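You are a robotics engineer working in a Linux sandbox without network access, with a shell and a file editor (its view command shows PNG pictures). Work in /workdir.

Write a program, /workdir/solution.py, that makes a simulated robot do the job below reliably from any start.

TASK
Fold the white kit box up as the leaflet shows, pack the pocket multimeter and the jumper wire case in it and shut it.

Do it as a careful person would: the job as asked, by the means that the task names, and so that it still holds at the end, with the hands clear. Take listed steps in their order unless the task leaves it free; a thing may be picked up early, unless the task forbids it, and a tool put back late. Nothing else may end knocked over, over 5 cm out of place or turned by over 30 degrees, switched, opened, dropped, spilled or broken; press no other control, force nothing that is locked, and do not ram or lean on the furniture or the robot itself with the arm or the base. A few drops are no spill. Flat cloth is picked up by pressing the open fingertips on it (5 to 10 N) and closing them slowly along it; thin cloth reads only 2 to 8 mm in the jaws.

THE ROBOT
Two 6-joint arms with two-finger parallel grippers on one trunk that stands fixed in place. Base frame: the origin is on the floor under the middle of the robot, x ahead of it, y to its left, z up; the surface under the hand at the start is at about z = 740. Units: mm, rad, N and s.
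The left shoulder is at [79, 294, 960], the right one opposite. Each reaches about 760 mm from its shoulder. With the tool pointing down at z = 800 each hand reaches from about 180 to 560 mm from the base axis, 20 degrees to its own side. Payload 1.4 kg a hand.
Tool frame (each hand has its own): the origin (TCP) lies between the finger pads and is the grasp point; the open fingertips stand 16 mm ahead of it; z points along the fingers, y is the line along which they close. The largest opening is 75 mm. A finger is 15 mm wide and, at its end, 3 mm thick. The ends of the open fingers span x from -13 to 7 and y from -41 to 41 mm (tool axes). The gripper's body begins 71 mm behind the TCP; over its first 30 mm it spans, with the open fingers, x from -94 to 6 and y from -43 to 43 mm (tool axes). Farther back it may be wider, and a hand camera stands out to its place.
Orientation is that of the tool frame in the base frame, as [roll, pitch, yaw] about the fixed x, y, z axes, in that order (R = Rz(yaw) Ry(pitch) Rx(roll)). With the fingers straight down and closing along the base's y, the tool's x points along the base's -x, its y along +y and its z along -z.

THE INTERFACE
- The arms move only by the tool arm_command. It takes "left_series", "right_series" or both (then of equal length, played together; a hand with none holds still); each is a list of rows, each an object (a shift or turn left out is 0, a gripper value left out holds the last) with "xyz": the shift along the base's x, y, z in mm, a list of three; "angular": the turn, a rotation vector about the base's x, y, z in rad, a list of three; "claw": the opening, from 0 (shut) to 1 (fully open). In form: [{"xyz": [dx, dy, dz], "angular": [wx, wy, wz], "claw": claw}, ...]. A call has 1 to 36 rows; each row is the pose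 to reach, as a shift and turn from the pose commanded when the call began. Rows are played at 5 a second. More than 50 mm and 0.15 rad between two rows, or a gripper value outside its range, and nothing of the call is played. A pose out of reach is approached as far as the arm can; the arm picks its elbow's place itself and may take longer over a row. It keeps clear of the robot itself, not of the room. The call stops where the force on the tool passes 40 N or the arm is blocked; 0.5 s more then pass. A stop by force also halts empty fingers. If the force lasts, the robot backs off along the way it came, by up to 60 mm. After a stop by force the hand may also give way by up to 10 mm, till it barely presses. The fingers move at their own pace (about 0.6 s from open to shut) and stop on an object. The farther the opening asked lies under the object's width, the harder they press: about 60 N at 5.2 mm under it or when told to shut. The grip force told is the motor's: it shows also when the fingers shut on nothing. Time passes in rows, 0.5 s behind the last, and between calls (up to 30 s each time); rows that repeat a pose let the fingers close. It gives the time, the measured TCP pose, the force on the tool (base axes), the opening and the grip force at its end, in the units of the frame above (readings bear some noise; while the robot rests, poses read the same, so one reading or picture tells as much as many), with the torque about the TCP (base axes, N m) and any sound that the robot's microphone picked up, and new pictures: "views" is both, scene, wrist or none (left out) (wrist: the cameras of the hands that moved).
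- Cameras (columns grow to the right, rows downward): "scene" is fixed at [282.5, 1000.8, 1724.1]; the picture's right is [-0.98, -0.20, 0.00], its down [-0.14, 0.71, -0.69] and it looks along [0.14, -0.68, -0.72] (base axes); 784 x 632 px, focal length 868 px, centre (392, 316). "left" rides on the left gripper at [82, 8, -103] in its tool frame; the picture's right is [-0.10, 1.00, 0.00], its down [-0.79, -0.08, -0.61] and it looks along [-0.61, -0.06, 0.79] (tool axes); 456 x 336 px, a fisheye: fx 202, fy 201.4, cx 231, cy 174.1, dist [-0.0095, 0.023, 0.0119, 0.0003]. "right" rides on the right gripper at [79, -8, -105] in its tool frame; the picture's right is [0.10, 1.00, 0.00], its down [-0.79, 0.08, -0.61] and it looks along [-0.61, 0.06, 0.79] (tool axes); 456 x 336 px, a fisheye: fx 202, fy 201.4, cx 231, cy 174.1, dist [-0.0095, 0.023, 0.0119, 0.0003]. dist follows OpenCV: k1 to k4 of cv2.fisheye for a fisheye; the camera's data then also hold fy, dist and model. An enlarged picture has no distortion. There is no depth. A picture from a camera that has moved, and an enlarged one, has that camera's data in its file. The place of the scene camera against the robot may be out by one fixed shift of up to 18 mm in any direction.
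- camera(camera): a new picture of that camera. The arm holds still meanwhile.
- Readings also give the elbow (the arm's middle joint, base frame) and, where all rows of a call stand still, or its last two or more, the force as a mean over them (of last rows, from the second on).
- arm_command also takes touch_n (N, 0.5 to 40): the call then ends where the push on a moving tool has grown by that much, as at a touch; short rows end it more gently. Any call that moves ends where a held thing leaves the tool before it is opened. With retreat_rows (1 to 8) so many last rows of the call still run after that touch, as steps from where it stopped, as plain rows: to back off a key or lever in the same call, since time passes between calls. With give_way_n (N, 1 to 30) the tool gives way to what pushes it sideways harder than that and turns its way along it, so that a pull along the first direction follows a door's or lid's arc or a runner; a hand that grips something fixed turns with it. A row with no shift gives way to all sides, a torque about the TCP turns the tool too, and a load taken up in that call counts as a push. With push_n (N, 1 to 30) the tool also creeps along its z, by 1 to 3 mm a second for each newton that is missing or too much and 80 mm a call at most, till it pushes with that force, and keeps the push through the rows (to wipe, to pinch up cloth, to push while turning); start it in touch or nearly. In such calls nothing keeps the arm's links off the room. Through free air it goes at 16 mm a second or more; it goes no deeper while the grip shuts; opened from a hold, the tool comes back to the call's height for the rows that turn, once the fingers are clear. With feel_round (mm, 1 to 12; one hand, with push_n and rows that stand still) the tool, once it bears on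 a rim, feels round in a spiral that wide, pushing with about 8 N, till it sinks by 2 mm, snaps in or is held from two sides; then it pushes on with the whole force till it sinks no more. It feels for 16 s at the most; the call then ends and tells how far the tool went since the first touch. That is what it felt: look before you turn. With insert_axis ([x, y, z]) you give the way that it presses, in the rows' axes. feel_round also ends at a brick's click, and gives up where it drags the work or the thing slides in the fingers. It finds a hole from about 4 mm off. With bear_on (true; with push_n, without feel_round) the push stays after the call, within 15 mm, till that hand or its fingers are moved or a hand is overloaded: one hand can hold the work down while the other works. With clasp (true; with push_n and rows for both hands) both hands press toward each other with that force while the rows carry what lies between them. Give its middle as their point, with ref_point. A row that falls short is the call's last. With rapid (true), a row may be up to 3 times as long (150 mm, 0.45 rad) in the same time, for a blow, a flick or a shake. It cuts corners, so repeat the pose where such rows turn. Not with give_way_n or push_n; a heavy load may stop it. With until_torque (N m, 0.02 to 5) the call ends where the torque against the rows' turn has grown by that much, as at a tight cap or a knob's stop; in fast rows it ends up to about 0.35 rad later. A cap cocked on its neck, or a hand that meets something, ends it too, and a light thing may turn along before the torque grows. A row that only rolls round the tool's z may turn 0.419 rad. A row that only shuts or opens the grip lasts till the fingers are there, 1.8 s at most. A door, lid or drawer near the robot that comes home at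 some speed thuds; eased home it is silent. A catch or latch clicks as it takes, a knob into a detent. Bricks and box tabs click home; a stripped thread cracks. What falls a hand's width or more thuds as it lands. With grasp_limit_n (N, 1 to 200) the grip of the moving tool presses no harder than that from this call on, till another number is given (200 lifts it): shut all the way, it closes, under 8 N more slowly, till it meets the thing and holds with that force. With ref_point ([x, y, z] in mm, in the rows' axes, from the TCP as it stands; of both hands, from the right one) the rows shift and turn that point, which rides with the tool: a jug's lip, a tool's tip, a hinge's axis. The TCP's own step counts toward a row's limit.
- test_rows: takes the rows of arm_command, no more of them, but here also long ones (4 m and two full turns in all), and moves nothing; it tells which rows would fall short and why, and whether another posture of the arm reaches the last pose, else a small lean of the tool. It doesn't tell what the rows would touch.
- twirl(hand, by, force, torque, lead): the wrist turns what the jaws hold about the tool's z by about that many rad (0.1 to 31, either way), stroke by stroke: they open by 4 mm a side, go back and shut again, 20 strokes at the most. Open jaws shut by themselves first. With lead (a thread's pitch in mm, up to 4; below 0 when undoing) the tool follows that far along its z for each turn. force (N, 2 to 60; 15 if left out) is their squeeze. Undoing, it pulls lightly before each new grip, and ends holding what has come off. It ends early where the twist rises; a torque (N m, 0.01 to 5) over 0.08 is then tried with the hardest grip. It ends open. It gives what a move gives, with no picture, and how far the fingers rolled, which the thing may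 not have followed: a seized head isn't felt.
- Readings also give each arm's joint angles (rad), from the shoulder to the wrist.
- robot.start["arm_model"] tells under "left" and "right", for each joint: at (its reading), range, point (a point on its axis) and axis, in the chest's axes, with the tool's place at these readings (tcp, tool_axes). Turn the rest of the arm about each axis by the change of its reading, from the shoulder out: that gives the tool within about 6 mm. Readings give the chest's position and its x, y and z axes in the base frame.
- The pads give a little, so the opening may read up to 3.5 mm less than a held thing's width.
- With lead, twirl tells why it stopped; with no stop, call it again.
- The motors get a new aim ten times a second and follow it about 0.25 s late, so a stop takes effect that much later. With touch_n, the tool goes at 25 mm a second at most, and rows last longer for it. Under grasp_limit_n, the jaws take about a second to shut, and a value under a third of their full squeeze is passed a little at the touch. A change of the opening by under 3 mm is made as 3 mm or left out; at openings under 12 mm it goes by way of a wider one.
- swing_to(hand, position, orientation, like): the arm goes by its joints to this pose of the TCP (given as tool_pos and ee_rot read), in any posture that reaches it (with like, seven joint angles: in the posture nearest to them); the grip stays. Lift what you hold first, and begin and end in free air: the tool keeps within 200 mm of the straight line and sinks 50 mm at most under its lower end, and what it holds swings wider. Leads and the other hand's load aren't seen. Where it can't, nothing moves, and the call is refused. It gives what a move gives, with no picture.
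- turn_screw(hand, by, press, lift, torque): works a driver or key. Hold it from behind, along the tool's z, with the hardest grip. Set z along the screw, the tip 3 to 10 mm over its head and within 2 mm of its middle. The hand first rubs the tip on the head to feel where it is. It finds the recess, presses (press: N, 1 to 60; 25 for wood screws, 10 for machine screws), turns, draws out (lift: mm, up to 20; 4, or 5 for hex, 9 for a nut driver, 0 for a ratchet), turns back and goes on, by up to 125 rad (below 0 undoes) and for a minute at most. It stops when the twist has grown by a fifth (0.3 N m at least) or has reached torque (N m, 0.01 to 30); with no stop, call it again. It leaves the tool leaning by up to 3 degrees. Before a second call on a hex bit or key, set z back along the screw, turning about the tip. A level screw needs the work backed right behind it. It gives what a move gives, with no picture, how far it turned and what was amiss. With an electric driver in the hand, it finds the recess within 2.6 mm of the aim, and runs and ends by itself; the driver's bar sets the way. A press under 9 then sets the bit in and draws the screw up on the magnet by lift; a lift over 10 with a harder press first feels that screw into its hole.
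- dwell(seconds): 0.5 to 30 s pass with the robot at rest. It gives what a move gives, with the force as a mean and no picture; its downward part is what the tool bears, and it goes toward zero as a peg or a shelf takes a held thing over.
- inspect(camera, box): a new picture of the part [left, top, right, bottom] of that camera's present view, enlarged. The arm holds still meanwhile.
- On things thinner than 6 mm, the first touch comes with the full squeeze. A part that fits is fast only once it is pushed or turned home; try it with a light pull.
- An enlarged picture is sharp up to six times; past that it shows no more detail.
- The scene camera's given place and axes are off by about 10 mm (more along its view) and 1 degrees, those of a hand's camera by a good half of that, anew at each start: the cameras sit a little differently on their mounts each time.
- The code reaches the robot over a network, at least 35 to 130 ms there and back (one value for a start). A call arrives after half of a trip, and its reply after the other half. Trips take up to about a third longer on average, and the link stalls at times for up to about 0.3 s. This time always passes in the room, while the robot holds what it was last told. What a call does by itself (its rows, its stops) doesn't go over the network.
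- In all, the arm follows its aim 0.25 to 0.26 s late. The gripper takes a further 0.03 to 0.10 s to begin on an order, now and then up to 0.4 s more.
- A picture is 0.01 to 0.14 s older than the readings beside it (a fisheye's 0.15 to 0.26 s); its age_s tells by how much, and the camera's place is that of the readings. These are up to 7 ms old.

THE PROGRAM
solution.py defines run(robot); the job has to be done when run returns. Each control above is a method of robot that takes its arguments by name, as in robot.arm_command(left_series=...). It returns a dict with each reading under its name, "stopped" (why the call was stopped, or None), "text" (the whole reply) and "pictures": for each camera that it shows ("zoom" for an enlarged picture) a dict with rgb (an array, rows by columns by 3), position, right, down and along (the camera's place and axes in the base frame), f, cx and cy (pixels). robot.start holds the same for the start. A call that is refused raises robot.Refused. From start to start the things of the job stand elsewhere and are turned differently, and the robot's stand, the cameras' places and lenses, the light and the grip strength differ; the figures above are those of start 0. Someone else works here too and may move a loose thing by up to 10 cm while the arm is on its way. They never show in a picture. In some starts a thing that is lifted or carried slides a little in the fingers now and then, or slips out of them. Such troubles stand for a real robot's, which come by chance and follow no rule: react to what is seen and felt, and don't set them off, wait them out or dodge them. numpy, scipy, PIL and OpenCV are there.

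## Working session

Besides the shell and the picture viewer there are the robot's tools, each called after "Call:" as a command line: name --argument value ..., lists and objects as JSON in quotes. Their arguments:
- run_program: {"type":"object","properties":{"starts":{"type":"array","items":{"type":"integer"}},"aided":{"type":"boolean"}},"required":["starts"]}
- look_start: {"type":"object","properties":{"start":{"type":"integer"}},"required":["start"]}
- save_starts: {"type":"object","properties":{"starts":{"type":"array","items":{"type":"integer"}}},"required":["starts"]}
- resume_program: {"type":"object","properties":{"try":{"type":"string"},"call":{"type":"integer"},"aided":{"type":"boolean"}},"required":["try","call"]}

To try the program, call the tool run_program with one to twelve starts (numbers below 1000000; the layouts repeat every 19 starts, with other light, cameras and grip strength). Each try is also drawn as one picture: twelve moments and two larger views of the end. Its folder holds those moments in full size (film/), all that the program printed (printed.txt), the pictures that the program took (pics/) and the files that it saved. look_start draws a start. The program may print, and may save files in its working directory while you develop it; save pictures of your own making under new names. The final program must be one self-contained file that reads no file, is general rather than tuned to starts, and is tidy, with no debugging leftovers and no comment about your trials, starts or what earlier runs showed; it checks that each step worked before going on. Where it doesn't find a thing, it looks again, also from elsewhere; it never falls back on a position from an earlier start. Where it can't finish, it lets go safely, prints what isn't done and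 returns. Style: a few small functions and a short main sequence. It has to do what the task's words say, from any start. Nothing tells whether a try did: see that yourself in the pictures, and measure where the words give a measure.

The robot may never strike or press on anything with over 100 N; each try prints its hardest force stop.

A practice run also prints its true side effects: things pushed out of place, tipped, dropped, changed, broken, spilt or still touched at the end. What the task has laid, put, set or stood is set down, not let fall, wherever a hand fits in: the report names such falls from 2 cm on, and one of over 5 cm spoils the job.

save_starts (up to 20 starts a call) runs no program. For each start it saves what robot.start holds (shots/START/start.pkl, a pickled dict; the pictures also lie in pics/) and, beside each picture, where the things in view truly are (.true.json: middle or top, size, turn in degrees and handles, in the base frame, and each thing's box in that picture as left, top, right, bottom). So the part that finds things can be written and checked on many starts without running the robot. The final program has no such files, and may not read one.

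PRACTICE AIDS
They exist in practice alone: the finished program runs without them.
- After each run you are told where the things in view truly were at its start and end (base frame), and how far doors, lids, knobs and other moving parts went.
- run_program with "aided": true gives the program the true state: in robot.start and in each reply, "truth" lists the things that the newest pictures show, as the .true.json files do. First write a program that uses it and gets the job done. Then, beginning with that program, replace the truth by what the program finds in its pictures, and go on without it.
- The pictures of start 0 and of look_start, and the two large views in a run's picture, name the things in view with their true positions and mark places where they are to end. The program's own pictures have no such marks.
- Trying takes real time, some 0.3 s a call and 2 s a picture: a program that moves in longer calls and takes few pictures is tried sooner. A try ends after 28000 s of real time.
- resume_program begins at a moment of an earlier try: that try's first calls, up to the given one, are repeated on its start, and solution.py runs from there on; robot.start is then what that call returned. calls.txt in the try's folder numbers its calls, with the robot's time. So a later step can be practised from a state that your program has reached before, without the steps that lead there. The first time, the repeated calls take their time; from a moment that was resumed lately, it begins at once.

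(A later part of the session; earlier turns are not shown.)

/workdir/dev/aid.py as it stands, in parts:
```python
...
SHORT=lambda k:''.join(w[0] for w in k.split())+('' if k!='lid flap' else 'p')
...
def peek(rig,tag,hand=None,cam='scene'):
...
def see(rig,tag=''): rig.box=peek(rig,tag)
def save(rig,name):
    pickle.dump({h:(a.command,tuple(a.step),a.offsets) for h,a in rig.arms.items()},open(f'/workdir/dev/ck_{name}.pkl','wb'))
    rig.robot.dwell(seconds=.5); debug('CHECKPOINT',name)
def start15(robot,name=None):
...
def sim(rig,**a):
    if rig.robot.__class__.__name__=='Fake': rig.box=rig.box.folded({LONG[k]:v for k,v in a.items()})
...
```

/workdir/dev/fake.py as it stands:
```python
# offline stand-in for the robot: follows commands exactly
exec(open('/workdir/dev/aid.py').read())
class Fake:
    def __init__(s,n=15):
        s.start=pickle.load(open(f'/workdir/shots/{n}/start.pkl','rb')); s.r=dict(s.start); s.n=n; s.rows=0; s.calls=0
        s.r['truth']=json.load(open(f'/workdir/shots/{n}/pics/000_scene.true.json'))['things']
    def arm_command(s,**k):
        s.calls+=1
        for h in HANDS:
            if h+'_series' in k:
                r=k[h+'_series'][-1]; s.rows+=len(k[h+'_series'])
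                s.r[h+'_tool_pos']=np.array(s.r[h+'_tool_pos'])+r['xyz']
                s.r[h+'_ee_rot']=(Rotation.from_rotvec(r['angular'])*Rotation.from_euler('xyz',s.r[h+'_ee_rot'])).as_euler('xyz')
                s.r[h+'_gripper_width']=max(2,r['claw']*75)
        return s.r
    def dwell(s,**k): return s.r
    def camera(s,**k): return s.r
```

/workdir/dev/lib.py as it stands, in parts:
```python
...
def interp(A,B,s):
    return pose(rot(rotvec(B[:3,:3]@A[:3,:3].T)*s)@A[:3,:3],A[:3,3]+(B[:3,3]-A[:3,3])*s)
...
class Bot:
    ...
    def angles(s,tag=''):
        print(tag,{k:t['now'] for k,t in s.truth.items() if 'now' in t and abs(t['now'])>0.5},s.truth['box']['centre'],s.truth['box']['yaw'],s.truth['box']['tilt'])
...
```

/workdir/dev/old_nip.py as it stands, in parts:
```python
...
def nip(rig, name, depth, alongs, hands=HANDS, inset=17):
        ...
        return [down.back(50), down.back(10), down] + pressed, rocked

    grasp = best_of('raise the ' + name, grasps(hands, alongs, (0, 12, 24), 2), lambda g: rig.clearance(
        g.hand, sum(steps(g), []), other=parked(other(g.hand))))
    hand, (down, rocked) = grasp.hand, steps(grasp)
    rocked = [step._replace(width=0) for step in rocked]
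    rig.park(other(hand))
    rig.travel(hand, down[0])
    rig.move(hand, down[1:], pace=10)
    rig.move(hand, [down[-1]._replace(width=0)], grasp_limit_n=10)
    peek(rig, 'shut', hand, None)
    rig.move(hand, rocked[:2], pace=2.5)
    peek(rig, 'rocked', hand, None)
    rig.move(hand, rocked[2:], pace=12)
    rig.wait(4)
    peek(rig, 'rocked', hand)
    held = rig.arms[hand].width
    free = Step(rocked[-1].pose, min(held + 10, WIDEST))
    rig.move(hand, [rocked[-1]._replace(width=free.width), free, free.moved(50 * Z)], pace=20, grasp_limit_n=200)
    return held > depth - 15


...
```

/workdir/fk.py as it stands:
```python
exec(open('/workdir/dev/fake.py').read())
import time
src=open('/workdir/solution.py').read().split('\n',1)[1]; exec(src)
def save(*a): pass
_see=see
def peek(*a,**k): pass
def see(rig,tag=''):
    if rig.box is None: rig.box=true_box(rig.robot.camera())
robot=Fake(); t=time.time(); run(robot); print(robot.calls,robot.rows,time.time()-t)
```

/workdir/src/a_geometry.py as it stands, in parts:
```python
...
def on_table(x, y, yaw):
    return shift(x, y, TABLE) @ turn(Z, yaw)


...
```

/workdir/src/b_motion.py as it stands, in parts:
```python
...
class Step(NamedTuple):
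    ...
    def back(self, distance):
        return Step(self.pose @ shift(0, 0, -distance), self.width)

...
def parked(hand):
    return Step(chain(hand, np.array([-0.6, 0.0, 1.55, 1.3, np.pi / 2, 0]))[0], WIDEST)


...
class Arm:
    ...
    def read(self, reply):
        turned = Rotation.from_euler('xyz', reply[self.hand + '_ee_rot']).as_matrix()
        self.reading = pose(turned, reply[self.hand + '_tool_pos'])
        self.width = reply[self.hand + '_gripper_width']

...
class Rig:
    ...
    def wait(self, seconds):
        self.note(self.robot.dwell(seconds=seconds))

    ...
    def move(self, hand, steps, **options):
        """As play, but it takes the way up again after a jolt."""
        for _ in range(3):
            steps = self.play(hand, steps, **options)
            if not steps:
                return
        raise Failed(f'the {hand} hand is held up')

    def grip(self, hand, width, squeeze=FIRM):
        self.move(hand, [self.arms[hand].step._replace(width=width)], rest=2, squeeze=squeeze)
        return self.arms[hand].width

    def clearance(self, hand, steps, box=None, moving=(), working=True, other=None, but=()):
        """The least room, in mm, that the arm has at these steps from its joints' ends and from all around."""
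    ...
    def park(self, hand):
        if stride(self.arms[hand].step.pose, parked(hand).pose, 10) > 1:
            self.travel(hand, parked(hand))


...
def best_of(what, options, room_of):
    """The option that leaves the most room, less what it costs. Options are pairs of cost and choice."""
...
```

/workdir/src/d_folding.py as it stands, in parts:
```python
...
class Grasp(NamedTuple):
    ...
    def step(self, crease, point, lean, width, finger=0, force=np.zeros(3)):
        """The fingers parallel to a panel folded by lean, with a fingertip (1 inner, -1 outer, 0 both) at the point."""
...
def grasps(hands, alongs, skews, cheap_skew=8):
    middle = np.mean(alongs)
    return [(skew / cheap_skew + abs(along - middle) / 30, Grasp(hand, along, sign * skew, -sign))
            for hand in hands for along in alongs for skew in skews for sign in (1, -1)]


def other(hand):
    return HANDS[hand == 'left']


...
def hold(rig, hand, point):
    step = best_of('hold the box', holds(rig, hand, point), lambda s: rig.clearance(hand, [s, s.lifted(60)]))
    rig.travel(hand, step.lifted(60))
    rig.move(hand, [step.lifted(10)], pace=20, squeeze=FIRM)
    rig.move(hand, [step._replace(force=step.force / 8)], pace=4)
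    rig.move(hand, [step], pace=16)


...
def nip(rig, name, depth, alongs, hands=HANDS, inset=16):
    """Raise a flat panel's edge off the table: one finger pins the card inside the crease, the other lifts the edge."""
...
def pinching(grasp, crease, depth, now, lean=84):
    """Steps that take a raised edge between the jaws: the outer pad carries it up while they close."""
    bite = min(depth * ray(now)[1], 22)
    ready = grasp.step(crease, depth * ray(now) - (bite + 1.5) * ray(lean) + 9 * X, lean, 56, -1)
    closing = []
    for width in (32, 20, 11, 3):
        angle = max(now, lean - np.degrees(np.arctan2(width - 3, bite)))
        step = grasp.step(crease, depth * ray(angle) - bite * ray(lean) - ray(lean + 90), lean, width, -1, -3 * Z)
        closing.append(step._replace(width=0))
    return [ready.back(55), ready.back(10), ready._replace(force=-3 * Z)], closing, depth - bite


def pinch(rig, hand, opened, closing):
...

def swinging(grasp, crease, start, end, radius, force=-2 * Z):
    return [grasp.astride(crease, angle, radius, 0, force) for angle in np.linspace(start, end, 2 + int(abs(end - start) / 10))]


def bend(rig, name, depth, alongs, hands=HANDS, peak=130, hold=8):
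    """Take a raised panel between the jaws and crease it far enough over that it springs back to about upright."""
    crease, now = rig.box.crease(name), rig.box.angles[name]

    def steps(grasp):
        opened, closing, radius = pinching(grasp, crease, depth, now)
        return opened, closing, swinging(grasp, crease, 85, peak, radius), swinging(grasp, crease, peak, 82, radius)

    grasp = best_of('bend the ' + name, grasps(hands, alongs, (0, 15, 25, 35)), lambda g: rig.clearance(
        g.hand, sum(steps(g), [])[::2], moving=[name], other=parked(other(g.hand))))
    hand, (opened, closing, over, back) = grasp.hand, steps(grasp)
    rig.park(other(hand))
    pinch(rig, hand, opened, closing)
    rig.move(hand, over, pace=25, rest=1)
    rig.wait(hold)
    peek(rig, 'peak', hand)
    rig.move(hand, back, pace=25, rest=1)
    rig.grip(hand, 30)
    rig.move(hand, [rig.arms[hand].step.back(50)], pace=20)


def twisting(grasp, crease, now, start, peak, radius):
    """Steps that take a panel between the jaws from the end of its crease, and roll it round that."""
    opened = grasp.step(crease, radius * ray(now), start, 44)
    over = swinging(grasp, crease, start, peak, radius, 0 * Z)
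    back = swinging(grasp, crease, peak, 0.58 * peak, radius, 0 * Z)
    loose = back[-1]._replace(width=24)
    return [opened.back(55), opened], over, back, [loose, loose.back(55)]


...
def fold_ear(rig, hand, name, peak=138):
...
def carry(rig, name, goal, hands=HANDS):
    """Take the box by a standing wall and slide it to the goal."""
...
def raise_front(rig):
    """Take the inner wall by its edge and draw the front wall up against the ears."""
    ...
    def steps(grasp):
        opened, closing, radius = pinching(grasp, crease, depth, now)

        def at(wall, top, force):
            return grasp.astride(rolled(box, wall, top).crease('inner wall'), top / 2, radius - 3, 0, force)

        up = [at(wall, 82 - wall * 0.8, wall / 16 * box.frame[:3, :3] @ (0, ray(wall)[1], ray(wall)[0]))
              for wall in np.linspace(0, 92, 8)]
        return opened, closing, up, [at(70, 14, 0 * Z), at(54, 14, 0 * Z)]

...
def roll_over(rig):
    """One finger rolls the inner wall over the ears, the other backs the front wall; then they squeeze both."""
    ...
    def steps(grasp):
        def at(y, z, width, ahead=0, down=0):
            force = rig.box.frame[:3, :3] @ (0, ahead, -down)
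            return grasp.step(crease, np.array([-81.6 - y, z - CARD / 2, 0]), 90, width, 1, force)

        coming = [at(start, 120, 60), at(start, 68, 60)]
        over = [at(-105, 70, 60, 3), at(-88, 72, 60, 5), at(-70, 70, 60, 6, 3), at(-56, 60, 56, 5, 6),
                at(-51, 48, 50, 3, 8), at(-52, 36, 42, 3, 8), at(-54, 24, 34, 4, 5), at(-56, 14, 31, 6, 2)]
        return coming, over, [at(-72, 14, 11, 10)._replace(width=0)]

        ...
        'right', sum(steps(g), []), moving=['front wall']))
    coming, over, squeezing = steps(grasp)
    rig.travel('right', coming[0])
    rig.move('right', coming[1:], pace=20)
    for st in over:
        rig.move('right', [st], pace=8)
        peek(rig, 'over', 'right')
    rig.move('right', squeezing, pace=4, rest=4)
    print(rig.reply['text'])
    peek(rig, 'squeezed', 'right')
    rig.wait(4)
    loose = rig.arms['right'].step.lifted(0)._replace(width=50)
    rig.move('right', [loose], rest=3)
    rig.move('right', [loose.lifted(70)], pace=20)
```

Call:
resume_program --try "038_start15" --call 188 --aided true

```text
start 15: the program ran to its end; ended at 532 s after 72 calls; force stops 0; side effects: kit box is still touched; picture: runs/039_start15/film.png
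truly, at the start (base frame, mm): white kit box middle [408.0, 105.0, 741.0], turned 5.0 degrees; pocket multimeter middle [339.0, -268.0, 751.0], turned -165.0 degrees; white kit box inside top [408.0, 107.0, 743.0], turned 5.0 degrees; jumper wire case middle [467.0, -211.0, 749.0], turned 131.0 degrees; white kit box inner wall middle [421.0, -53.0, 741.0], turned to 0.0 degrees (shut 90.0, open 0.0); white kit box wall top middle [419.0, -26.0, 741.0], turned to -0.0 degrees (shut 90.0, open 0.0); white kit box left front ear middle [297.0, -12.0, 741.0], turned to -0.0 degrees (shut 90.0, open 0.0); white kit box lid flap middle [383.0, 405.0, 741.0], turned to 0.0 degrees (shut 90.0, open 0.0); white kit box front wall middle [417.0, 0.0, 741.0], turned to -0.0 degrees (shut 90.0, open 0.0); white kit box left lid wing middle [281.0, 304.0, 741.0], turned to 0.0 degrees (shut 90.0, open 0.0); white kit box lid middle [391.0, 310.0, 741.0], turned to 0.0 degrees (shut 90.0, open 0.0); white kit box right front ear middle [537.0, 8.0, 741.0], turned to -0.0 degrees (shut 90.0, open 0.0); white kit box left back ear middle [280.0, 200.0, 741.0], turned to 0.0 degrees (shut 90.0, open 0.0); white kit box left side middle [288.0, 95.0, 741.0], turned to 0.0 degrees (shut 90.0, open 0.0); white kit box right lid wing middle [501.0, 322.0, 741.0], turned to 0.0 degrees (shut 90.0, open 0.0); white kit box back wall middle [399.0, 210.0, 741.0], turned to -0.0 degrees (shut 90.0, open 0.0)
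truly, at the end (base frame, mm): white kit box middle [360.0, 96.0, 741.0], turned 0.0 degrees; pocket multimeter middle [339.0, -268.0, 751.0], turned -165.0 degrees; white kit box inside top [360.0, 98.0, 743.0], turned 0.0 degrees; jumper wire case middle [467.0, -211.0, 749.0], turned 131.0 degrees; white kit box inner wall middle [360.0, -26.0, 804.0], turned to 20.1 degrees (shut 90.0, open 0.0); white kit box back wall middle [360.0, 201.0, 742.0], turned to 0.2 degrees (shut 90.0, open 0.0); white kit box wall top middle [360.0, -21.0, 778.0], turned to 14.8 degrees (shut 90.0, open 0.0); white kit box front wall middle [360.0, -2.0, 758.0], turned to 45.2 degrees (shut 90.0, open 0.0); white kit box left front ear middle [284.0, 12.0, 773.0], turned to 79.9 degrees (shut 90.0, open 0.0); white kit box right front ear middle [436.0, 13.0, 773.0], turned to 81.4 degrees (shut 90.0, open 0.0); white kit box left side middle [256.0, 96.0, 764.0], turned to 72.5 degrees (shut 90.0, open 0.0); white kit box right side middle [464.0, 96.0, 764.0], turned to 72.4 degrees (shut 90.0, open 0.0); white kit box left back ear middle [256.0, 200.0, 764.0], turned to 0.2 degrees (shut 90.0, open 0.0); white kit box right back ear middle [463.0, 201.0, 764.0], turned to 0.0 degrees (shut 90.0, open 0.0); white kit box lid middle [360.0, 301.0, 742.0], turned to -0.2 degrees (shut 90.0, open 0.0); white kit box left lid wing middle [249.0, 304.0, 742.0], turned to 0.3 degrees (shut 90.0, open 0.0)
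truly, parts that move: white kit box inner wall turns from 90 (shut) to 0 (open) degrees: 0 at the start, -0.1 to 42.3 on the way, 20.1 at the end; white kit box wall top turns from 90 (shut) to 0 (open) degrees: -0 at the start, -0.1 to 33.8 on the way, 14.8 at the end; white kit box left front ear turns from 90 (shut) to 0 (open) degrees: -0 at the start, -0 to 135.7 on the way, 79.9 at the end; white kit box lid flap turns from 90 (shut) to 0 (open) degrees: 0 at the start, 0 to 0 on the way, 0 at the end; white kit box front wall turns from 90 (shut) to 0 (open) degrees: -0 at the start, -0.2 to 99.6 on the way, 45.2 at the end; white kit box left lid wing turns from 90 (shut) to 0 (open) degrees: 0 at the start, 0 to 0.3 on the way, 0.3 at the end; white kit box lid turns from 90 (shut) to 0 (open) degrees: 0 at the start, -0.2 to 0 on the way, -0.2 at the end; white kit box right front ear turns from 90 (shut) to 0 (open) degrees: -0 at the start, -0 to 138.3 on the way, 81.4 at the end
 ==> 360,96,0.1 rs=74 ls=73 rfe=81 lfe=80 fw=49 wt=7 iw=14
CHECKPOINT front
plan roll the wall over right 0 -12 1 32.6 right front ear
[508.0] over 360,96,0.1 rs=74 ls=72 rfe=84 lfe=84 fw=75 wt=11 iw=20| r [ 2.3 -89.9 76.9][ 2.7 -149.7 73.7] e[ 2.2 14.4 5.3][ 3.1 -1. 0.3] w59.8 F[-2 -3 0]
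[509.6] over 360,96,0.1 rs=74 ls=72 rfe=94 lfe=94 fw=91 wt=11 iw=20| r [ 3.8 -64.5 82.5][ 4.2 -124.1 77.2] e[ 3.6 22.3 7.9][ 5.1 -1.5 0.3] w59.8 F[3 0 0]
[510.9] over 360,96,0.1 rs=73 ls=72 rfe=110 lfe=107 fw=96 wt=18 iw=28| r [ 2.9 -49.8 75.5][ 3.1 -109.3 71.4] e[ 2.7 19.4 3.5][ 3.9 -1. 0.2] w59.7 F[-2 -6 1]
[512.4] over 360,96,0.1 rs=72 ls=72 rfe=116 lfe=116 fw=97 wt=25 iw=38| r [ 2.3 -42.4 65.3][ 2.4 -98.8 62.3] e[ 2.3 12.6 3.8][ 3. -0.6 0.1] w56.5 F[ 1 -2 6]
[513.9] over 360,96,0.1 rs=72 ls=72 rfe=118 lfe=118 fw=98 wt=26 iw=40| r [ 1.3 -41.8 60.8][ 1.5 -91.6 58.5] e[ 1.2 8.6 11.6][ 2.6 -0.7 0.2] w49.9 F[ 0 -2 10]
[514.9] over 360,96,0.1 rs=73 ls=73 rfe=119 lfe=119 fw=98 wt=27 iw=42| r [ 1.8 -41.2 58.8][ 1.9 -82.5 56.6] e[ 1.7 10.3 21.7][ 3. -0.5 0.2] w41.4 F[-1 -3 15]
[516.2] over 360,96,0.1 rs=73 ls=74 rfe=125 lfe=121 fw=98 wt=29 iw=42| r [ 2.2 -40.1 57.5][ 2.4 -73.6 55.4] e[ 2.1 13.2 32.5][ 3.7 -0.6 0.3] w33.6 F[-1 -5 15]
[517.7] over 360,96,0.0 rs=73 ls=74 rfe=125 lfe=123 fw=98 wt=31 iw=42| r [ 2.5 -38.4 57. ][ 2.9 -68.1 54.7] e[ 2.3 17. 41.8][ 4.5 -1. 0.8] w29.8 F[-2 -8 15]
time_s: 521.4
left_tool_pos: [357.3, 144.0, 752.8]
left_ee_rot: [-2.391, -0.052, -3.072]
left_contact_force: [0.3, 1.7, 21.6]
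left_mean force: [0.74, 1.07, 22.29]
left_moment: [-0.21, 0.06, 0.03]
left_gripper_width: 0.0
left_gripper_force: 38.1
left_joint angles: [0.115, 0.73, 0.0, 2.077, 0.215, 0.826, 0.253]
left_elbow: [255.0, 277.0, 1156.9]
right_tool_pos: [363.5, 77.4, 822.7]
right_ee_rot: [2.897, 0.272, 3.074]
right_contact_force: [-2.7, -5.8, 8.8]
right_mean force: [-1.61, -6.39, 9.59]
right_moment: [-0.24, 0.08, 0.08]
right_gripper_width: 0.0
right_gripper_force: 39.9
right_joint angles: [0.845, 0.717, 0.0, 1.499, 0.565, 1.628, 0.867]
right_elbow: [189.1, -154.8, 1158.9]
right joints allow a turn about the tool's z of: [1.047, -2.967]
chest position: [-0.4, -0.1, 960.0]
chest axes: [[1.0, 0.0, 0.0004], [0.0, 1.0, 0.0002], [-0.0004, -0.0002, 1.0]]
[521.4] squeezed 360,96,0.1 rs=73 ls=74 rfe=135 lfe=134 fw=100 wt=34 iw=41| r [ 7. -28.5 57.2][ 7. -28.5 57.2] e[ 6.5 46.2 43. ][10.1 -2.4 1.3] w0.0 F[-3 -6 9]
[530.4] ==> 360,96,0.0 rs=72 ls=72 rfe=81 lfe=80 fw=45 wt=15 iw=20
CHECKPOINT rolled
```

```bash
cd /workdir && python - <<'E'
s=open('src/d_folding.py').read()
a=s.index('def bend('); b=s.index('def twisting(')
s=s[:a]+'''def flattening(grasp, crease, start, peak, radius, stiffness=310):
    """Steps in which the jaws open and stand up again, while the outer fingertip presses the panel farther down."""
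    def at(angle, lean, width, share=1):
        moment = share * stiffness * np.radians(0.41 * peak - 0.4 * (peak - angle))
        slant = np.interp(angle, (128, 160), (26, 8))
        force = moment / radius / ray(angle - 180 + slant)[0] * ray(270 - slant)
        return grasp.step(crease, radius * ray(angle) + CARD / 2 * ray(angle - 90), lean, width, -1, crease[:3, :3] @ force)

    down = [at(start, start, 0)._replace(force=at(start, start, 0).force * (0, 0, 1))]
    down += [at(start + (peak - start) * s, start + (93 - start) * s, 13 + 24 * s) for s in np.linspace(0.1, 1, 5)]
    return down, [at(peak + (78 - peak) * s, 93 - 8 * s, 37, max(1 - 1.4 * s, 0)) for s in np.linspace(0.2, 1, 5)]


def bend(rig, name, depth, alongs, hands=HANDS, peak=158):
    """Take a raised panel between the jaws and crease it far enough over that it springs back to about upright."""
    crease, now = rig.box.crease(name), rig.box.angles[name]

    def steps(grasp):
        opened, closing, radius = pinching(grasp, crease, depth, now)
        return opened, closing, swinging(grasp, crease, 85, 128, radius), *flattening(grasp, crease, 128, peak, radius)

    grasp = best_of('bend the ' + name, grasps(hands, alongs, (0, 15, 25, 35)), lambda g: rig.clearance(
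        g.hand, sum(steps(g), [])[::2], moving=[name], other=parked(other(g.hand))))
    hand, (opened, closing, over, down, back) = grasp.hand, steps(grasp)
    rig.park(other(hand))
    pinch(rig, hand, opened, closing)
    rig.move(hand, over + down[:1], pace=20)
    rig.wait(3)
    peek(rig, 'over', hand)
    for st in down[1:]:
        rig.move(hand, [st], pace=10)
        peek(rig, 'down', hand)
    rig.wait(6)
    peek(rig, 'peak', hand)
    rig.move(hand, back, pace=10)
    rig.move(hand, [rig.arms[hand].step.back(55)], pace=20)


'''+s[b:]
s=s.replace("bite = min(depth * ray(now)[1], 22)","bite = min(depth * ray(now)[1], 17)")
open('src/d_folding.py','w').write(s)
E
cat > solution.py <<'E'
exec(open('/workdir/dev/aid.py').read())
def run(robot):
    rig=start15(robot,'sides'); sim(rig,rs=75,ls=75)
    carry(rig,'right side',on_table(350,95,0)); see(rig,'carried')
    for name in ('right side','left side'):
        bend(rig,name,47,(-35,0,35)); see(rig,'==>')
    save(rig,'upright')
E
python fk.py | grep -v '^[a-z_]*:' | cut -c1-150 | grep plan
```

```text
plan move the box left 0 35 -1 29.4 joints
plan bend the right side left 0 0 -1 40.3 joints
plan bend the left side left 0 0 1 35.1 joints
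```

Call:
resume_program --try "035_start15" --call 151 --aided true

```text
start 15: the program ran to its end; ended at 424 s after 61 calls; force stops 0; side effects: none; picture: runs/040_start15/film.png
truly, at the start (base frame, mm): white kit box middle [408.0, 105.0, 741.0], turned 5.0 degrees; pocket multimeter middle [339.0, -268.0, 751.0], turned -165.0 degrees; white kit box inside top [408.0, 107.0, 743.0], turned 5.0 degrees; jumper wire case middle [467.0, -211.0, 749.0], turned 131.0 degrees; white kit box inner wall middle [421.0, -53.0, 741.0], turned to 0.0 degrees (shut 90.0, open 0.0); white kit box wall top middle [419.0, -26.0, 741.0], turned to -0.0 degrees (shut 90.0, open 0.0); white kit box left front ear middle [297.0, -12.0, 741.0], turned to -0.0 degrees (shut 90.0, open 0.0); white kit box lid flap middle [383.0, 405.0, 741.0], turned to 0.0 degrees (shut 90.0, open 0.0); white kit box front wall middle [417.0, 0.0, 741.0], turned to -0.0 degrees (shut 90.0, open 0.0); white kit box left lid wing middle [281.0, 304.0, 741.0], turned to 0.0 degrees (shut 90.0, open 0.0); white kit box lid middle [391.0, 310.0, 741.0], turned to 0.0 degrees (shut 90.0, open 0.0); white kit box right front ear middle [537.0, 8.0, 741.0], turned to -0.0 degrees (shut 90.0, open 0.0); white kit box left back ear middle [280.0, 200.0, 741.0], turned to 0.0 degrees (shut 90.0, open 0.0); white kit box left side middle [288.0, 95.0, 741.0], turned to 0.0 degrees (shut 90.0, open 0.0); white kit box right lid wing middle [501.0, 322.0, 741.0], turned to 0.0 degrees (shut 90.0, open 0.0); white kit box back wall middle [399.0, 210.0, 741.0], turned to -0.0 degrees (shut 90.0, open 0.0)
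truly, at the end (base frame, mm): white kit box middle [339.0, 102.0, 742.0], turned -2.0 degrees; pocket multimeter middle [339.0, -268.0, 751.0], turned -165.0 degrees; white kit box inside top [339.0, 104.0, 743.0], turned -2.0 degrees; jumper wire case middle [467.0, -211.0, 749.0], turned 131.0 degrees; white kit box left side middle [240.0, 105.0, 765.0], turned to 83.2 degrees (shut 90.0, open 0.0); white kit box left back ear middle [243.0, 210.0, 765.0], turned to -1.2 degrees (shut 90.0, open 0.0); white kit box left front ear middle [236.0, -2.0, 765.0], turned to -1.1 degrees (shut 90.0, open 0.0); white kit box back wall middle [342.0, 207.0, 742.0], turned to -0.0 degrees (shut 90.0, open 0.0); white kit box front wall middle [336.0, -3.0, 742.0], turned to 0.1 degrees (shut 90.0, open 0.0); white kit box wall top middle [335.0, -30.0, 742.0], turned to -0.1 degrees (shut 90.0, open 0.0); white kit box inner wall middle [334.0, -57.0, 742.0], turned to -0.0 degrees (shut 90.0, open 0.0); white kit box right side middle [442.0, 99.0, 764.0], turned to 74.5 degrees (shut 90.0, open 0.0); white kit box left lid wing middle [236.0, 313.0, 742.0], turned to 0.3 degrees (shut 90.0, open 0.0); white kit box right back ear middle [446.0, 203.0, 764.0], turned to -1.1 degrees (shut 90.0, open 0.0); white kit box lid middle [346.0, 307.0, 741.0], turned to 0.0 degrees (shut 90.0, open 0.0); white kit box right front ear middle [439.0, -9.0, 764.0], turned to -1.1 degrees (shut 90.0, open 0.0)
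truly, parts that move: white kit box inner wall turns from 90 (shut) to 0 (open) degrees: 0 at the start, 0 to 0 on the way, -0 at the end; white kit box wall top turns from 90 (shut) to 0 (open) degrees: -0 at the start, -0.1 to -0 on the way, -0.1 at the end; white kit box left front ear turns from 90 (shut) to 0 (open) degrees: -0 at the start, -7.5 to 0.1 on the way, -1.1 at the end; white kit box lid flap turns from 90 (shut) to 0 (open) degrees: 0 at the start, 0 to 0 on the way, 0 at the end; white kit box front wall turns from 90 (shut) to 0 (open) degrees: -0 at the start, -0 to 0.6 on the way, 0.1 at the end; white kit box left lid wing turns from 90 (shut) to 0 (open) degrees: 0 at the start, 0 to 0.3 on the way, 0.3 at the end; white kit box lid turns from 90 (shut) to 0 (open) degrees: 0 at the start, -0.1 to 0.1 on the way, 0 at the end; white kit box right front ear turns from 90 (shut) to 0 (open) degrees: -0 at the start, -3.4 to -0 on the way, -1.1 at the end
oints
[346.3] carried 358,96,0.0 rs=76 ls=75
plan bend the right side left 0 0 -1 36.2 joints
[357.4] gripped 354,95,-0.7 rs=82 ls=74| l [99.4 8.5 22.7][97.3 8.5 23. ] e[-4.7 0.4 -8.6][-0. 1.5 -0.1] w2.1 F[ 0 -1 3]
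[365.4] over 352,98,-0.2 rs=127 ls=74| l [80.4 4.8 17.3][78.7 4.8 16.1] e[-5. 0.8 -9. ][-0.8 1.9 -0.1] w2.1 F[1 0 8]
[367.1] down 351,98,-0.3 rs=136 ls=74 rfe=-1 rbe=-1| l [77.5 6.3 13.5][64.1 6.3 5. ] e[ -7.2 2.1 -11.3][ 0.2 2. -0.2] w15.8 F[ 6 -1 6]
[368.8] down 351,98,-0.3 rs=136 ls=74 rfe=-2 rbe=-3| l [77.2 6.5 12.8][59.6 6.5 4.5] e[-4.6 2.3 -9.3][ 0.3 1.5 -0.3] w19.5 F[4 1 7]
[370.5] down 350,99,-0.6 rs=137 ls=74 rfe=-3 rbe=-3| l [77.7 6.9 12.6][52.1 6.7 4.4] e[-3.9 2.4 -7.4][ 0.4 1. -0.2] w26.9 F[4 0 8]
[372.2] down 350,99,-0.6 rs=137 ls=74 rfe=-3 rbe=-4| l [78.4 7.2 12.4][48.8 6.8 6.7] e[-0.3 2.6 -4.8][ 0.6 -0.1 0.1] w30.2 F[ 4 -1 10]
[373.9] down 350,99,-0.6 rs=137 ls=74 rfe=-3 rbe=-4| l [80.2 7.2 10.6][43.1 7. 8.1] e[ 2.1 2.7 -3.9][ 0.9 -0.9 -0.2] w37.1 F[ 2 1 11]
[380.6] peak 350,99,-0.6 rs=137 ls=74 rfe=-3 rbe=-4| l [80.2 7.2 10.6][43.2 7. 8.2] e[ 2.2 2.7 -3.9][ 0.9 -0.8 -0.2] w37.1 F[ 2 0 12]
[384.8] ==> 322,103,-2.1 rs=74 ls=74 rfe=-1 rbe=-1
plan bend the left side left 0 0 1 11.7 stand
[396.1] gripped 327,101,-2.1 rs=74 ls=83 rfe=-1 rbe=-1| l [-102.1 9.4 28.1][-104.2 9.4 27.9] e[ 1.5 1.2 -3.4][ 0.3 -0.5 0.2] w2.1 F[1 0 0]
[403.9] over 327,100,-1.8 rs=74 ls=127 rfe=-1 rbe=-1| l [-81.6 11.5 20.9][-83.3 11.5 22.1] e[ 2.2 1.4 -4.5][ 0.5 -0.9 -0.2] w2.1 F[ 0 -1 8]
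[405.8] down 327,100,-1.8 rs=74 ls=136 rfe=-1 lfe=-2 rbe=-1 lbe=-2| l [-68.9 10.4 9.2][-80.4 10.5 16.9] e[ 2.6 0.5 -7.6][ 0. -0.4 -0.2] w13.9 F[-6 2 8]
[407.4] down 327,100,-1.8 rs=74 ls=137 rfe=-1 lfe=-4 rbe=-1 lbe=-4| l [-60.6 10.1 6.9][-79.6 10.2 16.7] e[ 1.7 0.4 -6.4][-0.3 0.7 0.1] w21.4 F[-3 -1 9]
[409.1] down 328,100,-1.7 rs=74 ls=138 rfe=-1 lfe=-5 rbe=-1 lbe=-5| l [-56.5 10. 8.1][-80. 10.1 16.7] e[-1.6 0.4 -3.6][-0.4 1.3 0.2] w25.0 F[-2 -1 9]
[410.8] down 328,100,-1.8 rs=74 ls=138 rfe=-1 lfe=-6 rbe=-1 lbe=-6| l [-49.3 9.8 9.3][-80.8 9.8 16.1] e[-3.4 0.1 -1.6][-0.1 1.2 0.4] w32.2 F[-3 -1 11]
[412.4] down 328,100,-1.7 rs=74 ls=140 rfe=-1 lfe=-7 rbe=-1 lbe=-7| l [-46.1 10.1 11.7][-81.5 10. 15. ] e[-6.5 0.3 0.2][0.1 2.4 0.5] w35.5 F[-2 -2 15]
[419.1] peak 328,100,-1.7 rs=74 ls=140 rfe=-1 lfe=-8 rbe=-1 lbe=-8| l [-46.2 10.1 11.7][-81.4 10. 15. ] e[-6.5 0.3 0.2][0.1 2.4 0.5] w35.4 F[-2 -1 13]
[422.7] ==> 339,102,-1.7 rs=74 ls=83 rfe=-1 lfe=-1 rbe=-1 lbe=-1
CHECKPOINT upright
```

```bash
cd /workdir && python - <<'E'
s=open('src/d_folding.py').read()
s=s.replace('''    closing = []
    for width in (32, 20, 11, 3):''','''    closing, down = [], -3 * Z * (bite < 17)
    for width in (32, 20, 11, 3):''').replace("lean, width, -1, -3 * Z)\n        closing","lean, width, -1, down * (width > 11))\n        closing").replace("ready._replace(force=-3 * Z)]","ready._replace(force=down)]")
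s=s.replace('''    for st in down[1:]:
        rig.move(hand, [st], pace=10)
        peek(rig, 'down', hand)
''','''    rig.move(hand, down[1:], pace=10)
    peek(rig, 'down', hand)
    for f in (5,10,15):
        rig.move(hand, [down[-1]._replace(force=down[-1].force-f*Z)], pace=10)
        peek(rig, 'more', hand)
''').replace("alongs, hands=HANDS, peak=158)","alongs, hands=HANDS, peak=152)").replace("force=-2 * Z):","force=0 * Z):")
s=s.replace("at(peak + (78 - peak) * s, 93 - 8 * s, 37, max(1 - 1.4 * s, 0))","at(peak + (88 - peak) * s, 93 - 5 * s, 37 + 15 * s, max(1 - 1.6 * s, 0))")
open('src/d_folding.py','w').write(s)
E
python fk.py | grep -v '^[a-z_]*:' | cut -c1-150 | grep plan
```

```text
plan move the box left 0 35 -1 29.4 joints
plan bend the right side left 0 0 -1 40.3 joints
plan bend the left side left 0 0 1 35.1 joints
```

Call:
resume_program --try "035_start15" --call 151 --aided true

```text
start 15: the program ran to its end; ended at 423 s after 57 calls; force stops 0; side effects: none; picture: runs/041_start15/film.png
truly, at the start (base frame, mm): white kit box middle [408.0, 105.0, 741.0], turned 5.0 degrees; pocket multimeter middle [339.0, -268.0, 751.0], turned -165.0 degrees; white kit box inside top [408.0, 107.0, 743.0], turned 5.0 degrees; jumper wire case middle [467.0, -211.0, 749.0], turned 131.0 degrees; white kit box inner wall middle [421.0, -53.0, 741.0], turned to 0.0 degrees (shut 90.0, open 0.0); white kit box wall top middle [419.0, -26.0, 741.0], turned to -0.0 degrees (shut 90.0, open 0.0); white kit box left front ear middle [297.0, -12.0, 741.0], turned to -0.0 degrees (shut 90.0, open 0.0); white kit box lid flap middle [383.0, 405.0, 741.0], turned to 0.0 degrees (shut 90.0, open 0.0); white kit box front wall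 middle [417.0, 0.0, 741.0], turned to -0.0 degrees (shut 90.0, open 0.0); white kit box left lid wing middle [281.0, 304.0, 741.0], turned to 0.0 degrees (shut 90.0, open 0.0); white kit box lid middle [391.0, 310.0, 741.0], turned to 0.0 degrees (shut 90.0, open 0.0); white kit box right front ear middle [537.0, 8.0, 741.0], turned to -0.0 degrees (shut 90.0, open 0.0); white kit box left back ear middle [280.0, 200.0, 741.0], turned to 0.0 degrees (shut 90.0, open 0.0); white kit box left side middle [288.0, 95.0, 741.0], turned to 0.0 degrees (shut 90.0, open 0.0); white kit box right lid wing middle [501.0, 322.0, 741.0], turned to 0.0 degrees (shut 90.0, open 0.0); white kit box back wall middle [399.0, 210.0, 741.0], turned to -0.0 degrees (shut 90.0, open 0.0)
truly, at the end (base frame, mm): white kit box middle [378.0, 94.0, 742.0], turned 1.0 degrees; pocket multimeter middle [339.0, -268.0, 751.0], turned -165.0 degrees; white kit box inside top [378.0, 96.0, 743.0], turned 1.0 degrees; jumper wire case middle [467.0, -211.0, 749.0], turned 131.0 degrees; white kit box left side middle [278.0, 92.0, 765.0], turned to 81.0 degrees (shut 90.0, open 0.0); white kit box left back ear middle [274.0, 197.0, 765.0], turned to -1.3 degrees (shut 90.0, open 0.0); white kit box left front ear middle [280.0, -16.0, 765.0], turned to -1.2 degrees (shut 90.0, open 0.0); white kit box back wall middle [375.0, 200.0, 742.0], turned to -0.0 degrees (shut 90.0, open 0.0); white kit box front wall middle [380.0, -11.0, 742.0], turned to 0.0 degrees (shut 90.0, open 0.0); white kit box wall top middle [381.0, -38.0, 742.0], turned to -0.0 degrees (shut 90.0, open 0.0); white kit box right side middle [475.0, 97.0, 765.0], turned to 88.5 degrees (shut 90.0, open 0.0); white kit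 box left lid wing middle [263.0, 300.0, 742.0], turned to 0.3 degrees (shut 90.0, open 0.0); white kit box inner wall middle [382.0, -64.0, 742.0], turned to -0.0 degrees (shut 90.0, open 0.0); white kit box lid middle [373.0, 300.0, 741.0], turned to 0.0 degrees (shut 90.0, open 0.0); white kit box right back ear middle [480.0, 200.0, 765.0], turned to -16.6 degrees (shut 90.0, open 0.0); white kit box right front ear middle [485.0, -9.0, 765.0], turned to -16.0 degrees (shut 90.0, open 0.0)
truly, parts that move: white kit box inner wall turns from 90 (shut) to 0 (open) degrees: 0 at the start, 0 to 0 on the way, -0 at the end; white kit box wall top turns from 90 (shut) to 0 (open) degrees: -0 at the start, -0.1 to -0 on the way, -0 at the end; white kit box left front ear turns from 90 (shut) to 0 (open) degrees: -0 at the start, -3.7 to 0.1 on the way, -1.2 at the end; white kit box lid flap turns from 90 (shut) to 0 (open) degrees: 0 at the start, 0 to 0 on the way, 0 at the end; white kit box front wall turns from 90 (shut) to 0 (open) degrees: -0 at the start, -0 to 0.3 on the way, 0 at the end; white kit box left lid wing turns from 90 (shut) to 0 (open) degrees: 0 at the start, 0 to 0.3 on the way, 0.3 at the end; white kit box lid turns from 90 (shut) to 0 (open) degrees: 0 at the start, -0.1 to 0.2 on the way, 0 at the end; white kit box right front ear turns from 90 (shut) to 0 (open) degrees: -0 at the start, -35.3 to -0 on the way, -16 at the end
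[335.6] start 411,101,4.9 rs=75 ls=75
plan move the box left 0 35 -1 30.8 joints
[346.3] carried 358,96,0.0 rs=76 ls=75
plan bend the right side left 0 0 -1 36.2 joints
[356.8] gripped 357,95,-0.6 rs=83 ls=74| l [100.3 8.4 33.1][98.1 8.4 33.4] e[-1.3 0.1 1.8][ 0. 0.3 -0. ] w2.2 F[ 0 -1 2]
[364.8] over 358,96,-0.7 rs=128 ls=74| l [74.7 7.3 24.8][72.9 7.3 23.4] e[-5. -0.2 -1.8][-0.2 0.9 -0.1] w2.2 F[-3 1 13]
[370.5] down 358,96,-0.8 rs=140 ls=74 rfe=-8 rbe=-8| l [72.8 7.4 15.1][36.3 6.9 12.4] e[ 2.1 -0.1 -2.2][ 0.1 -1.2 -0. ] w36.6 F[ 2 1 11]
[371.6] more 358,96,-0.7 rs=141 ls=74 rfe=-10 rbe=-10| l [71.7 7.4 13.5][35.2 7.1 11.3] e[ 1.4 -0. -3.6][ 0.2 -0.3 -0.2] w36.6 F[ 2 0 17]
[372.6] more 358,96,-0.8 rs=143 ls=74 rfe=-14 rbe=-14| l [69.5 9.3 11. ][33. 8.9 9.2] e[-0.9 1.7 -5.9][ 0.4 0.1 -0.1] w36.6 F[ 3 -2 22]
[373.7] more 358,96,-0.8 rs=145 ls=74 rfe=-18 rbe=-18| l [67.8 9.1 8.9][31.3 8.8 7.3] e[-2.5 1.6 -7.9][ 0.5 0.4 -0.2] w36.6 F[ 3 -1 26]
[380.4] peak 358,96,-0.8 rs=150 ls=74 rfe=-35 rbe=-36| l [67.2 9.4 7.6][30.6 9.1 6.1] e[-3.5 1.8 -9.1][ 0.6 0.7 -0.3] w36.6 F[ 3 -1 25]
[385.4] ==> 345,98,-1.4 rs=89 ls=74 rfe=-16 rbe=-17
plan bend the left side left 0 0 1 36.8 stand
[395.3] gripped 351,95,-1.8 rs=89 ls=83 rfe=-16 rbe=-17| l [-101.8 9.1 31.5][-104.2 9.1 31.2] e[ 2.4 0.5 -0.1][ 0.4 -0.9 0.1] w2.4 F[0 0 0]
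[403.2] over 351,94,-1.1 rs=89 ls=127 rfe=-16 rbe=-17| l [-79.3 10.7 22.8][-81.2 10.7 24.2] e[ 4.3 -0.2 -2.4][ 0.2 -1.3 -0.2] w2.4 F[-1 0 11]
[409.0] down 351,94,-1.1 rs=89 ls=135 rfe=-16 lfe=-2 rbe=-17 lbe=-2| l [-52. 13. 6.3][-89.3 12.9 9.9] e[-11.4 2.1 -7.9][-0. 2.5 0.5] w37.4 F[-2 -2 6]
[409.9] more 351,94,-1.1 rs=89 ls=135 rfe=-16 lfe=-1 rbe=-17 lbe=-1| l [-52.1 13.1 5.4][-89.3 13.1 9. ] e[-11.5 2.2 -8.8][0. 2.5 0.3] w37.4 F[-4 0 13]
[410.8] more 351,94,-1.1 rs=89 ls=135 rfe=-16 lfe=-1 rbe=-17 lbe=-1| l [-53.4 13.3 3.7][-90.6 13.2 7.4] e[-12.7 2.4 -10.4][0. 2.8 0.6] w37.4 F[-4 -1 15]
[411.6] more 351,94,-1.1 rs=89 ls=134 rfe=-16 lfe=-1 rbe=-17 lbe=-1| l [-55.7 13.5 1.3][-92.9 13.4 5.4] e[-14.7 2.5 -12.7][-0. 3.3 0.6] w37.4 F[-3 0 21]
[418.3] peak 351,94,-1.1 rs=89 ls=134 rfe=-16 lfe=-1 rbe=-17 lbe=-1| l [-55.6 13.4 1.3][-92.8 13.3 5.4] e[-14.6 2.6 -12.7][0.1 3.3 0.5] w37.4 F[-4 0 20]
[422.2] ==> 378,94,1.3 rs=88 ls=81 rfe=-16 lfe=-1 rbe=-17 lbe=-1
CHECKPOINT upright
```

```bash
cd /workdir && head -22 runs/039_start15/printed.txt | cut -c1-230; tail -1 runs/041_start15/calls.txt
```

```text
[414.7] start 360,96,0.1 rs=76 ls=75 rfe=80 lfe=80
plan raise the wall top right 15 -12 1 28.3 stand
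[440.4] rocked 360,96,0.1 rs=76 ls=75 rfe=80 lfe=80 wt=18 iw=18| r [ -23.7 -127.9 -1.7][ -23.4 -168.3 22.3] e[-8. -6.6 -9.1][-1.4 1.8 -0.6] w47.0 F[ 0 -2 16]
[443.2] --> True 360,96,0.1 rs=76 ls=75 rfe=80 lfe=80 wt=4 iw=4
plan raise the wall top right 15 -12 1 28.2 stand
[469.5] rocked 360,95,-0.0 rs=76 ls=75 rfe=80 lfe=80 wt=17 iw=27| r [ -25.1 -128.1 -1.7][ -25. -168. 21.6] e[-9.8 -6.7 -9.2][-1.3 2.2 -1.1] w46.2 F[-1 -3 16]
[472.2] --> True 360,96,-0.0 rs=76 ls=75 rfe=80 lfe=80 wt=5 iw=10
plan raise the front wall right 15 0 1 22.5 joints
[484.9] gripped 360,96,-0.0 rs=76 ls=75 rfe=80 lfe=80 fw=3 wt=22 iw=38| r [ -23.3 -145.2 36. ][ -23.3 -151.9 35.7] e[ -1.6 -15.5 -4.1][-3.4 0.7 0.3] w6.7 F[-1 -3 2]
[495.4] peak 360,96,0.1 rs=74 ls=73 rfe=96 lfe=96 fw=92 wt=4 iw=6| r [-24.5 -67.5 88.2][-24.5 -69.6 88.6] e[-2.8 4.2 -1.7][0.9 0.3 0. ] w2.1 F[-1 -6 -1]
[501.8] ==> 360,96,0.1 rs=74 ls=73 rfe=81 lfe=80 fw=49 wt=7 iw=14
CHECKPOINT front
plan roll the wall over right 0 -12 1 32.6 right front ear
[508.0] over 360,96,0.1 rs=74 ls=72 rfe=84 lfe=84 fw=75 wt=11 iw=20| r [ 2.3 -89.9 76.9][ 2.7 -149.7 73.7] e[ 2.2 14.4 5.3][ 3.1 -1. 0.3] w59.8 F[-2 -3 0]
[509.6] over 360,96,0.1 rs=74 ls=72 rfe=94 lfe=94 fw=91 wt=11 iw=20| r [ 3.8 -64.5 82.5][ 4.2 -124.1 77.2] e[ 3.6 22.3 7.9][ 5.1 -1.5 0.3] w59.8 F[3 0 0]
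[510.9] over 360,96,0.1 rs=73 ls=72 rfe=110 lfe=107 fw=96 wt=18 iw=28| r [ 2.9 -49.8 75.5][ 3.1 -109.3 71.4] e[ 2.7 19.4 3.5][ 3.9 -1. 0.2] w59.7 F[-2 -6 1]
[512.4] over 360,96,0.1 rs=72 ls=72 rfe=116 lfe=116 fw=97 wt=25 iw=38| r [ 2.3 -42.4 65.3][ 2.4 -98.8 62.3] e[ 2.3 12.6 3.8][ 3. -0.6 0.1] w56.5 F[ 1 -2 6]
[513.9] over 360,96,0.1 rs=72 ls=72 rfe=118 lfe=118 fw=98 wt=26 iw=40| r [ 1.3 -41.8 60.8][ 1.5 -91.6 58.5] e[ 1.2 8.6 11.6][ 2.6 -0.7 0.2] w49.9 F[ 0 -2 10]
[514.9] over 360,96,0.1 rs=73 ls=73 rfe=119 lfe=119 fw=98 wt=27 iw=42| r [ 1.8 -41.2 58.8][ 1.9 -82.5 56.6] e[ 1.7 10.3 21.7][ 3. -0.5 0.2] w41.4 F[-1 -3 15]
[516.2] over 360,96,0.1 rs=73 ls=74 rfe=125 lfe=121 fw=98 wt=29 iw=42| r [ 2.2 -40.1 57.5][ 2.4 -73.6 55.4] e[ 2.1 13.2 32.5][ 3.7 -0.6 0.3] w33.6 F[-1 -5 15]
[517.7] over 360,96,0.0 rs=73 ls=74 rfe=125 lfe=123 fw=98 wt=31 iw=42| r [ 2.5 -38.4 57. ][ 2.9 -68.1 54.7] e[ 2.3 17. 41.8][ 4.5 -1. 0.8] w29.8 F[-2 -8 15]
time_s: 521.4
208 423.3 s dwell
```

```bash
cd /workdir && python - <<'E'
s=open('src/d_folding.py').read()
a=s.index('def flattening('); b=s.index('def twisting(')
s=s[:a]+'''def bend(rig, name, depth, alongs, hands=HANDS, peak=141):
    """Take a raised panel between the jaws and crease it far enough over that it springs back to about upright."""
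    crease, now = rig.box.crease(name), rig.box.angles[name]

    def steps(grasp):
        opened, closing, radius = pinching(grasp, crease, depth, now)
        over = swinging(grasp, crease, 85, 126, radius)
        tip = radius * ray(peak) + CARD / 2 * ray(peak - 90)
        pressed = grasp.step(crease, tip, 122, 14, -1, crease[:3, :3] @ (13 * ray(245)))
        return opened, closing, over + [over[-1]._replace(force=-10 * Z)], [pressed], over[::-1]

    grasp = best_of('bend the ' + name, grasps(hands, alongs, (0, 15, 25, 35)), lambda g: rig.clearance(
        g.hand, sum(steps(g), [])[::2], moving=[name], other=parked(other(g.hand))))
    hand, (opened, closing, over, down, back) = grasp.hand, steps(grasp)
    rig.park(other(hand))
    pinch(rig, hand, opened, closing)
    rig.move(hand, over, pace=20)
    rig.move(hand, down, pace=5)
    rig.wait(6)
    peek(rig, 'peak', hand)
    rig.move(hand, back[:1], pace=5, rest=2)
    rig.move(hand, back[1:], pace=20)
    rig.grip(hand, 30)
    rig.move(hand, [rig.arms[hand].step.back(50)], pace=20)


'''+s[b:]
s=s.replace("wall / 16 * box.frame","wall / 25 * box.frame").replace("np.linspace(0, 92, 8)","np.linspace(0, 88, 8)")
a=s.index("        over = [at(-105"); b=s.index("        return coming, over, [at(-72")
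s=s[:a]+'''        over = [at(-105, 72, 60, 1), at(-88, 74, 60, 1.5), at(-70, 72, 60, 1.5, 1), at(-57, 61, 58, 1.5, 3),
                at(-52, 48, 54, 1, 5), at(-53, 36, 46, 0, 6), at(-55, 24, 36, 1, 5), at(-57, 14, 30, 2, 2)]
'''+s[b:]
s=s.replace("at(-72, 14, 11, 10)","at(-72, 14, 11, 5)").replace("    print(rig.reply['text'])\n","    print([l for l in rig.reply['text'].split('\\n') if not re.match('left|right|chest|time',l)], [k for k in rig.reply if not re.match('left|right|chest|time',k)])\n")
open('src/d_folding.py','w').write(s)
E
cat > solution.py <<'E'
exec(open('/workdir/dev/aid.py').read())
def run(robot):
    rig=start15(robot,'upright'); sim(rig,rs=75,ls=75)
    carry(rig,'right side',on_table(350,95,0)); see(rig,'carried')
    hold(rig,'left',(0,35)); see(rig,'held')
    for name in ('right front ear','left front ear'):
        fold_ear(rig,'right',name); see(rig,'-->'); sim(rig,**{SHORT(name):75})
    for k in range(5):
        if rig.box.angles['wall top']+rig.box.angles['inner wall']>14: break
        ok=nip(rig,'wall top',50.5,(-15,0,15),['right']); see(rig,f'--> {ok}'); sim(rig,wt=10,iw=10)
    raise_front(rig); see(rig,'==>'); sim(rig,fw=52,wt=12,iw=12)
    save(rig,'front')
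    roll_over(rig); see(rig,'==>')
    save(rig,'rolled')
E
python fk.py | grep -v '^[a-z_]*:' | cut -c1-150 | grep plan
```

```text
plan move the box left 0 35 -1 29.4 joints
plan hold the box z[0.0, -0.71, -0.71] x[-1.0, -0.0, -0.0] 25.2 right back ear
plan fold the right front ear right -22.0 75.0 1 85 0 10.0 arm
plan fold the left front ear right 22.0 -75.0 1 78 40 12.2 stand
plan raise the wall top right 15 -12 1 18.7 stand
plan raise the front wall right 0 0 1 28.7 joints
plan roll the wall over right 0 -12 1 34.7 right front ear
```

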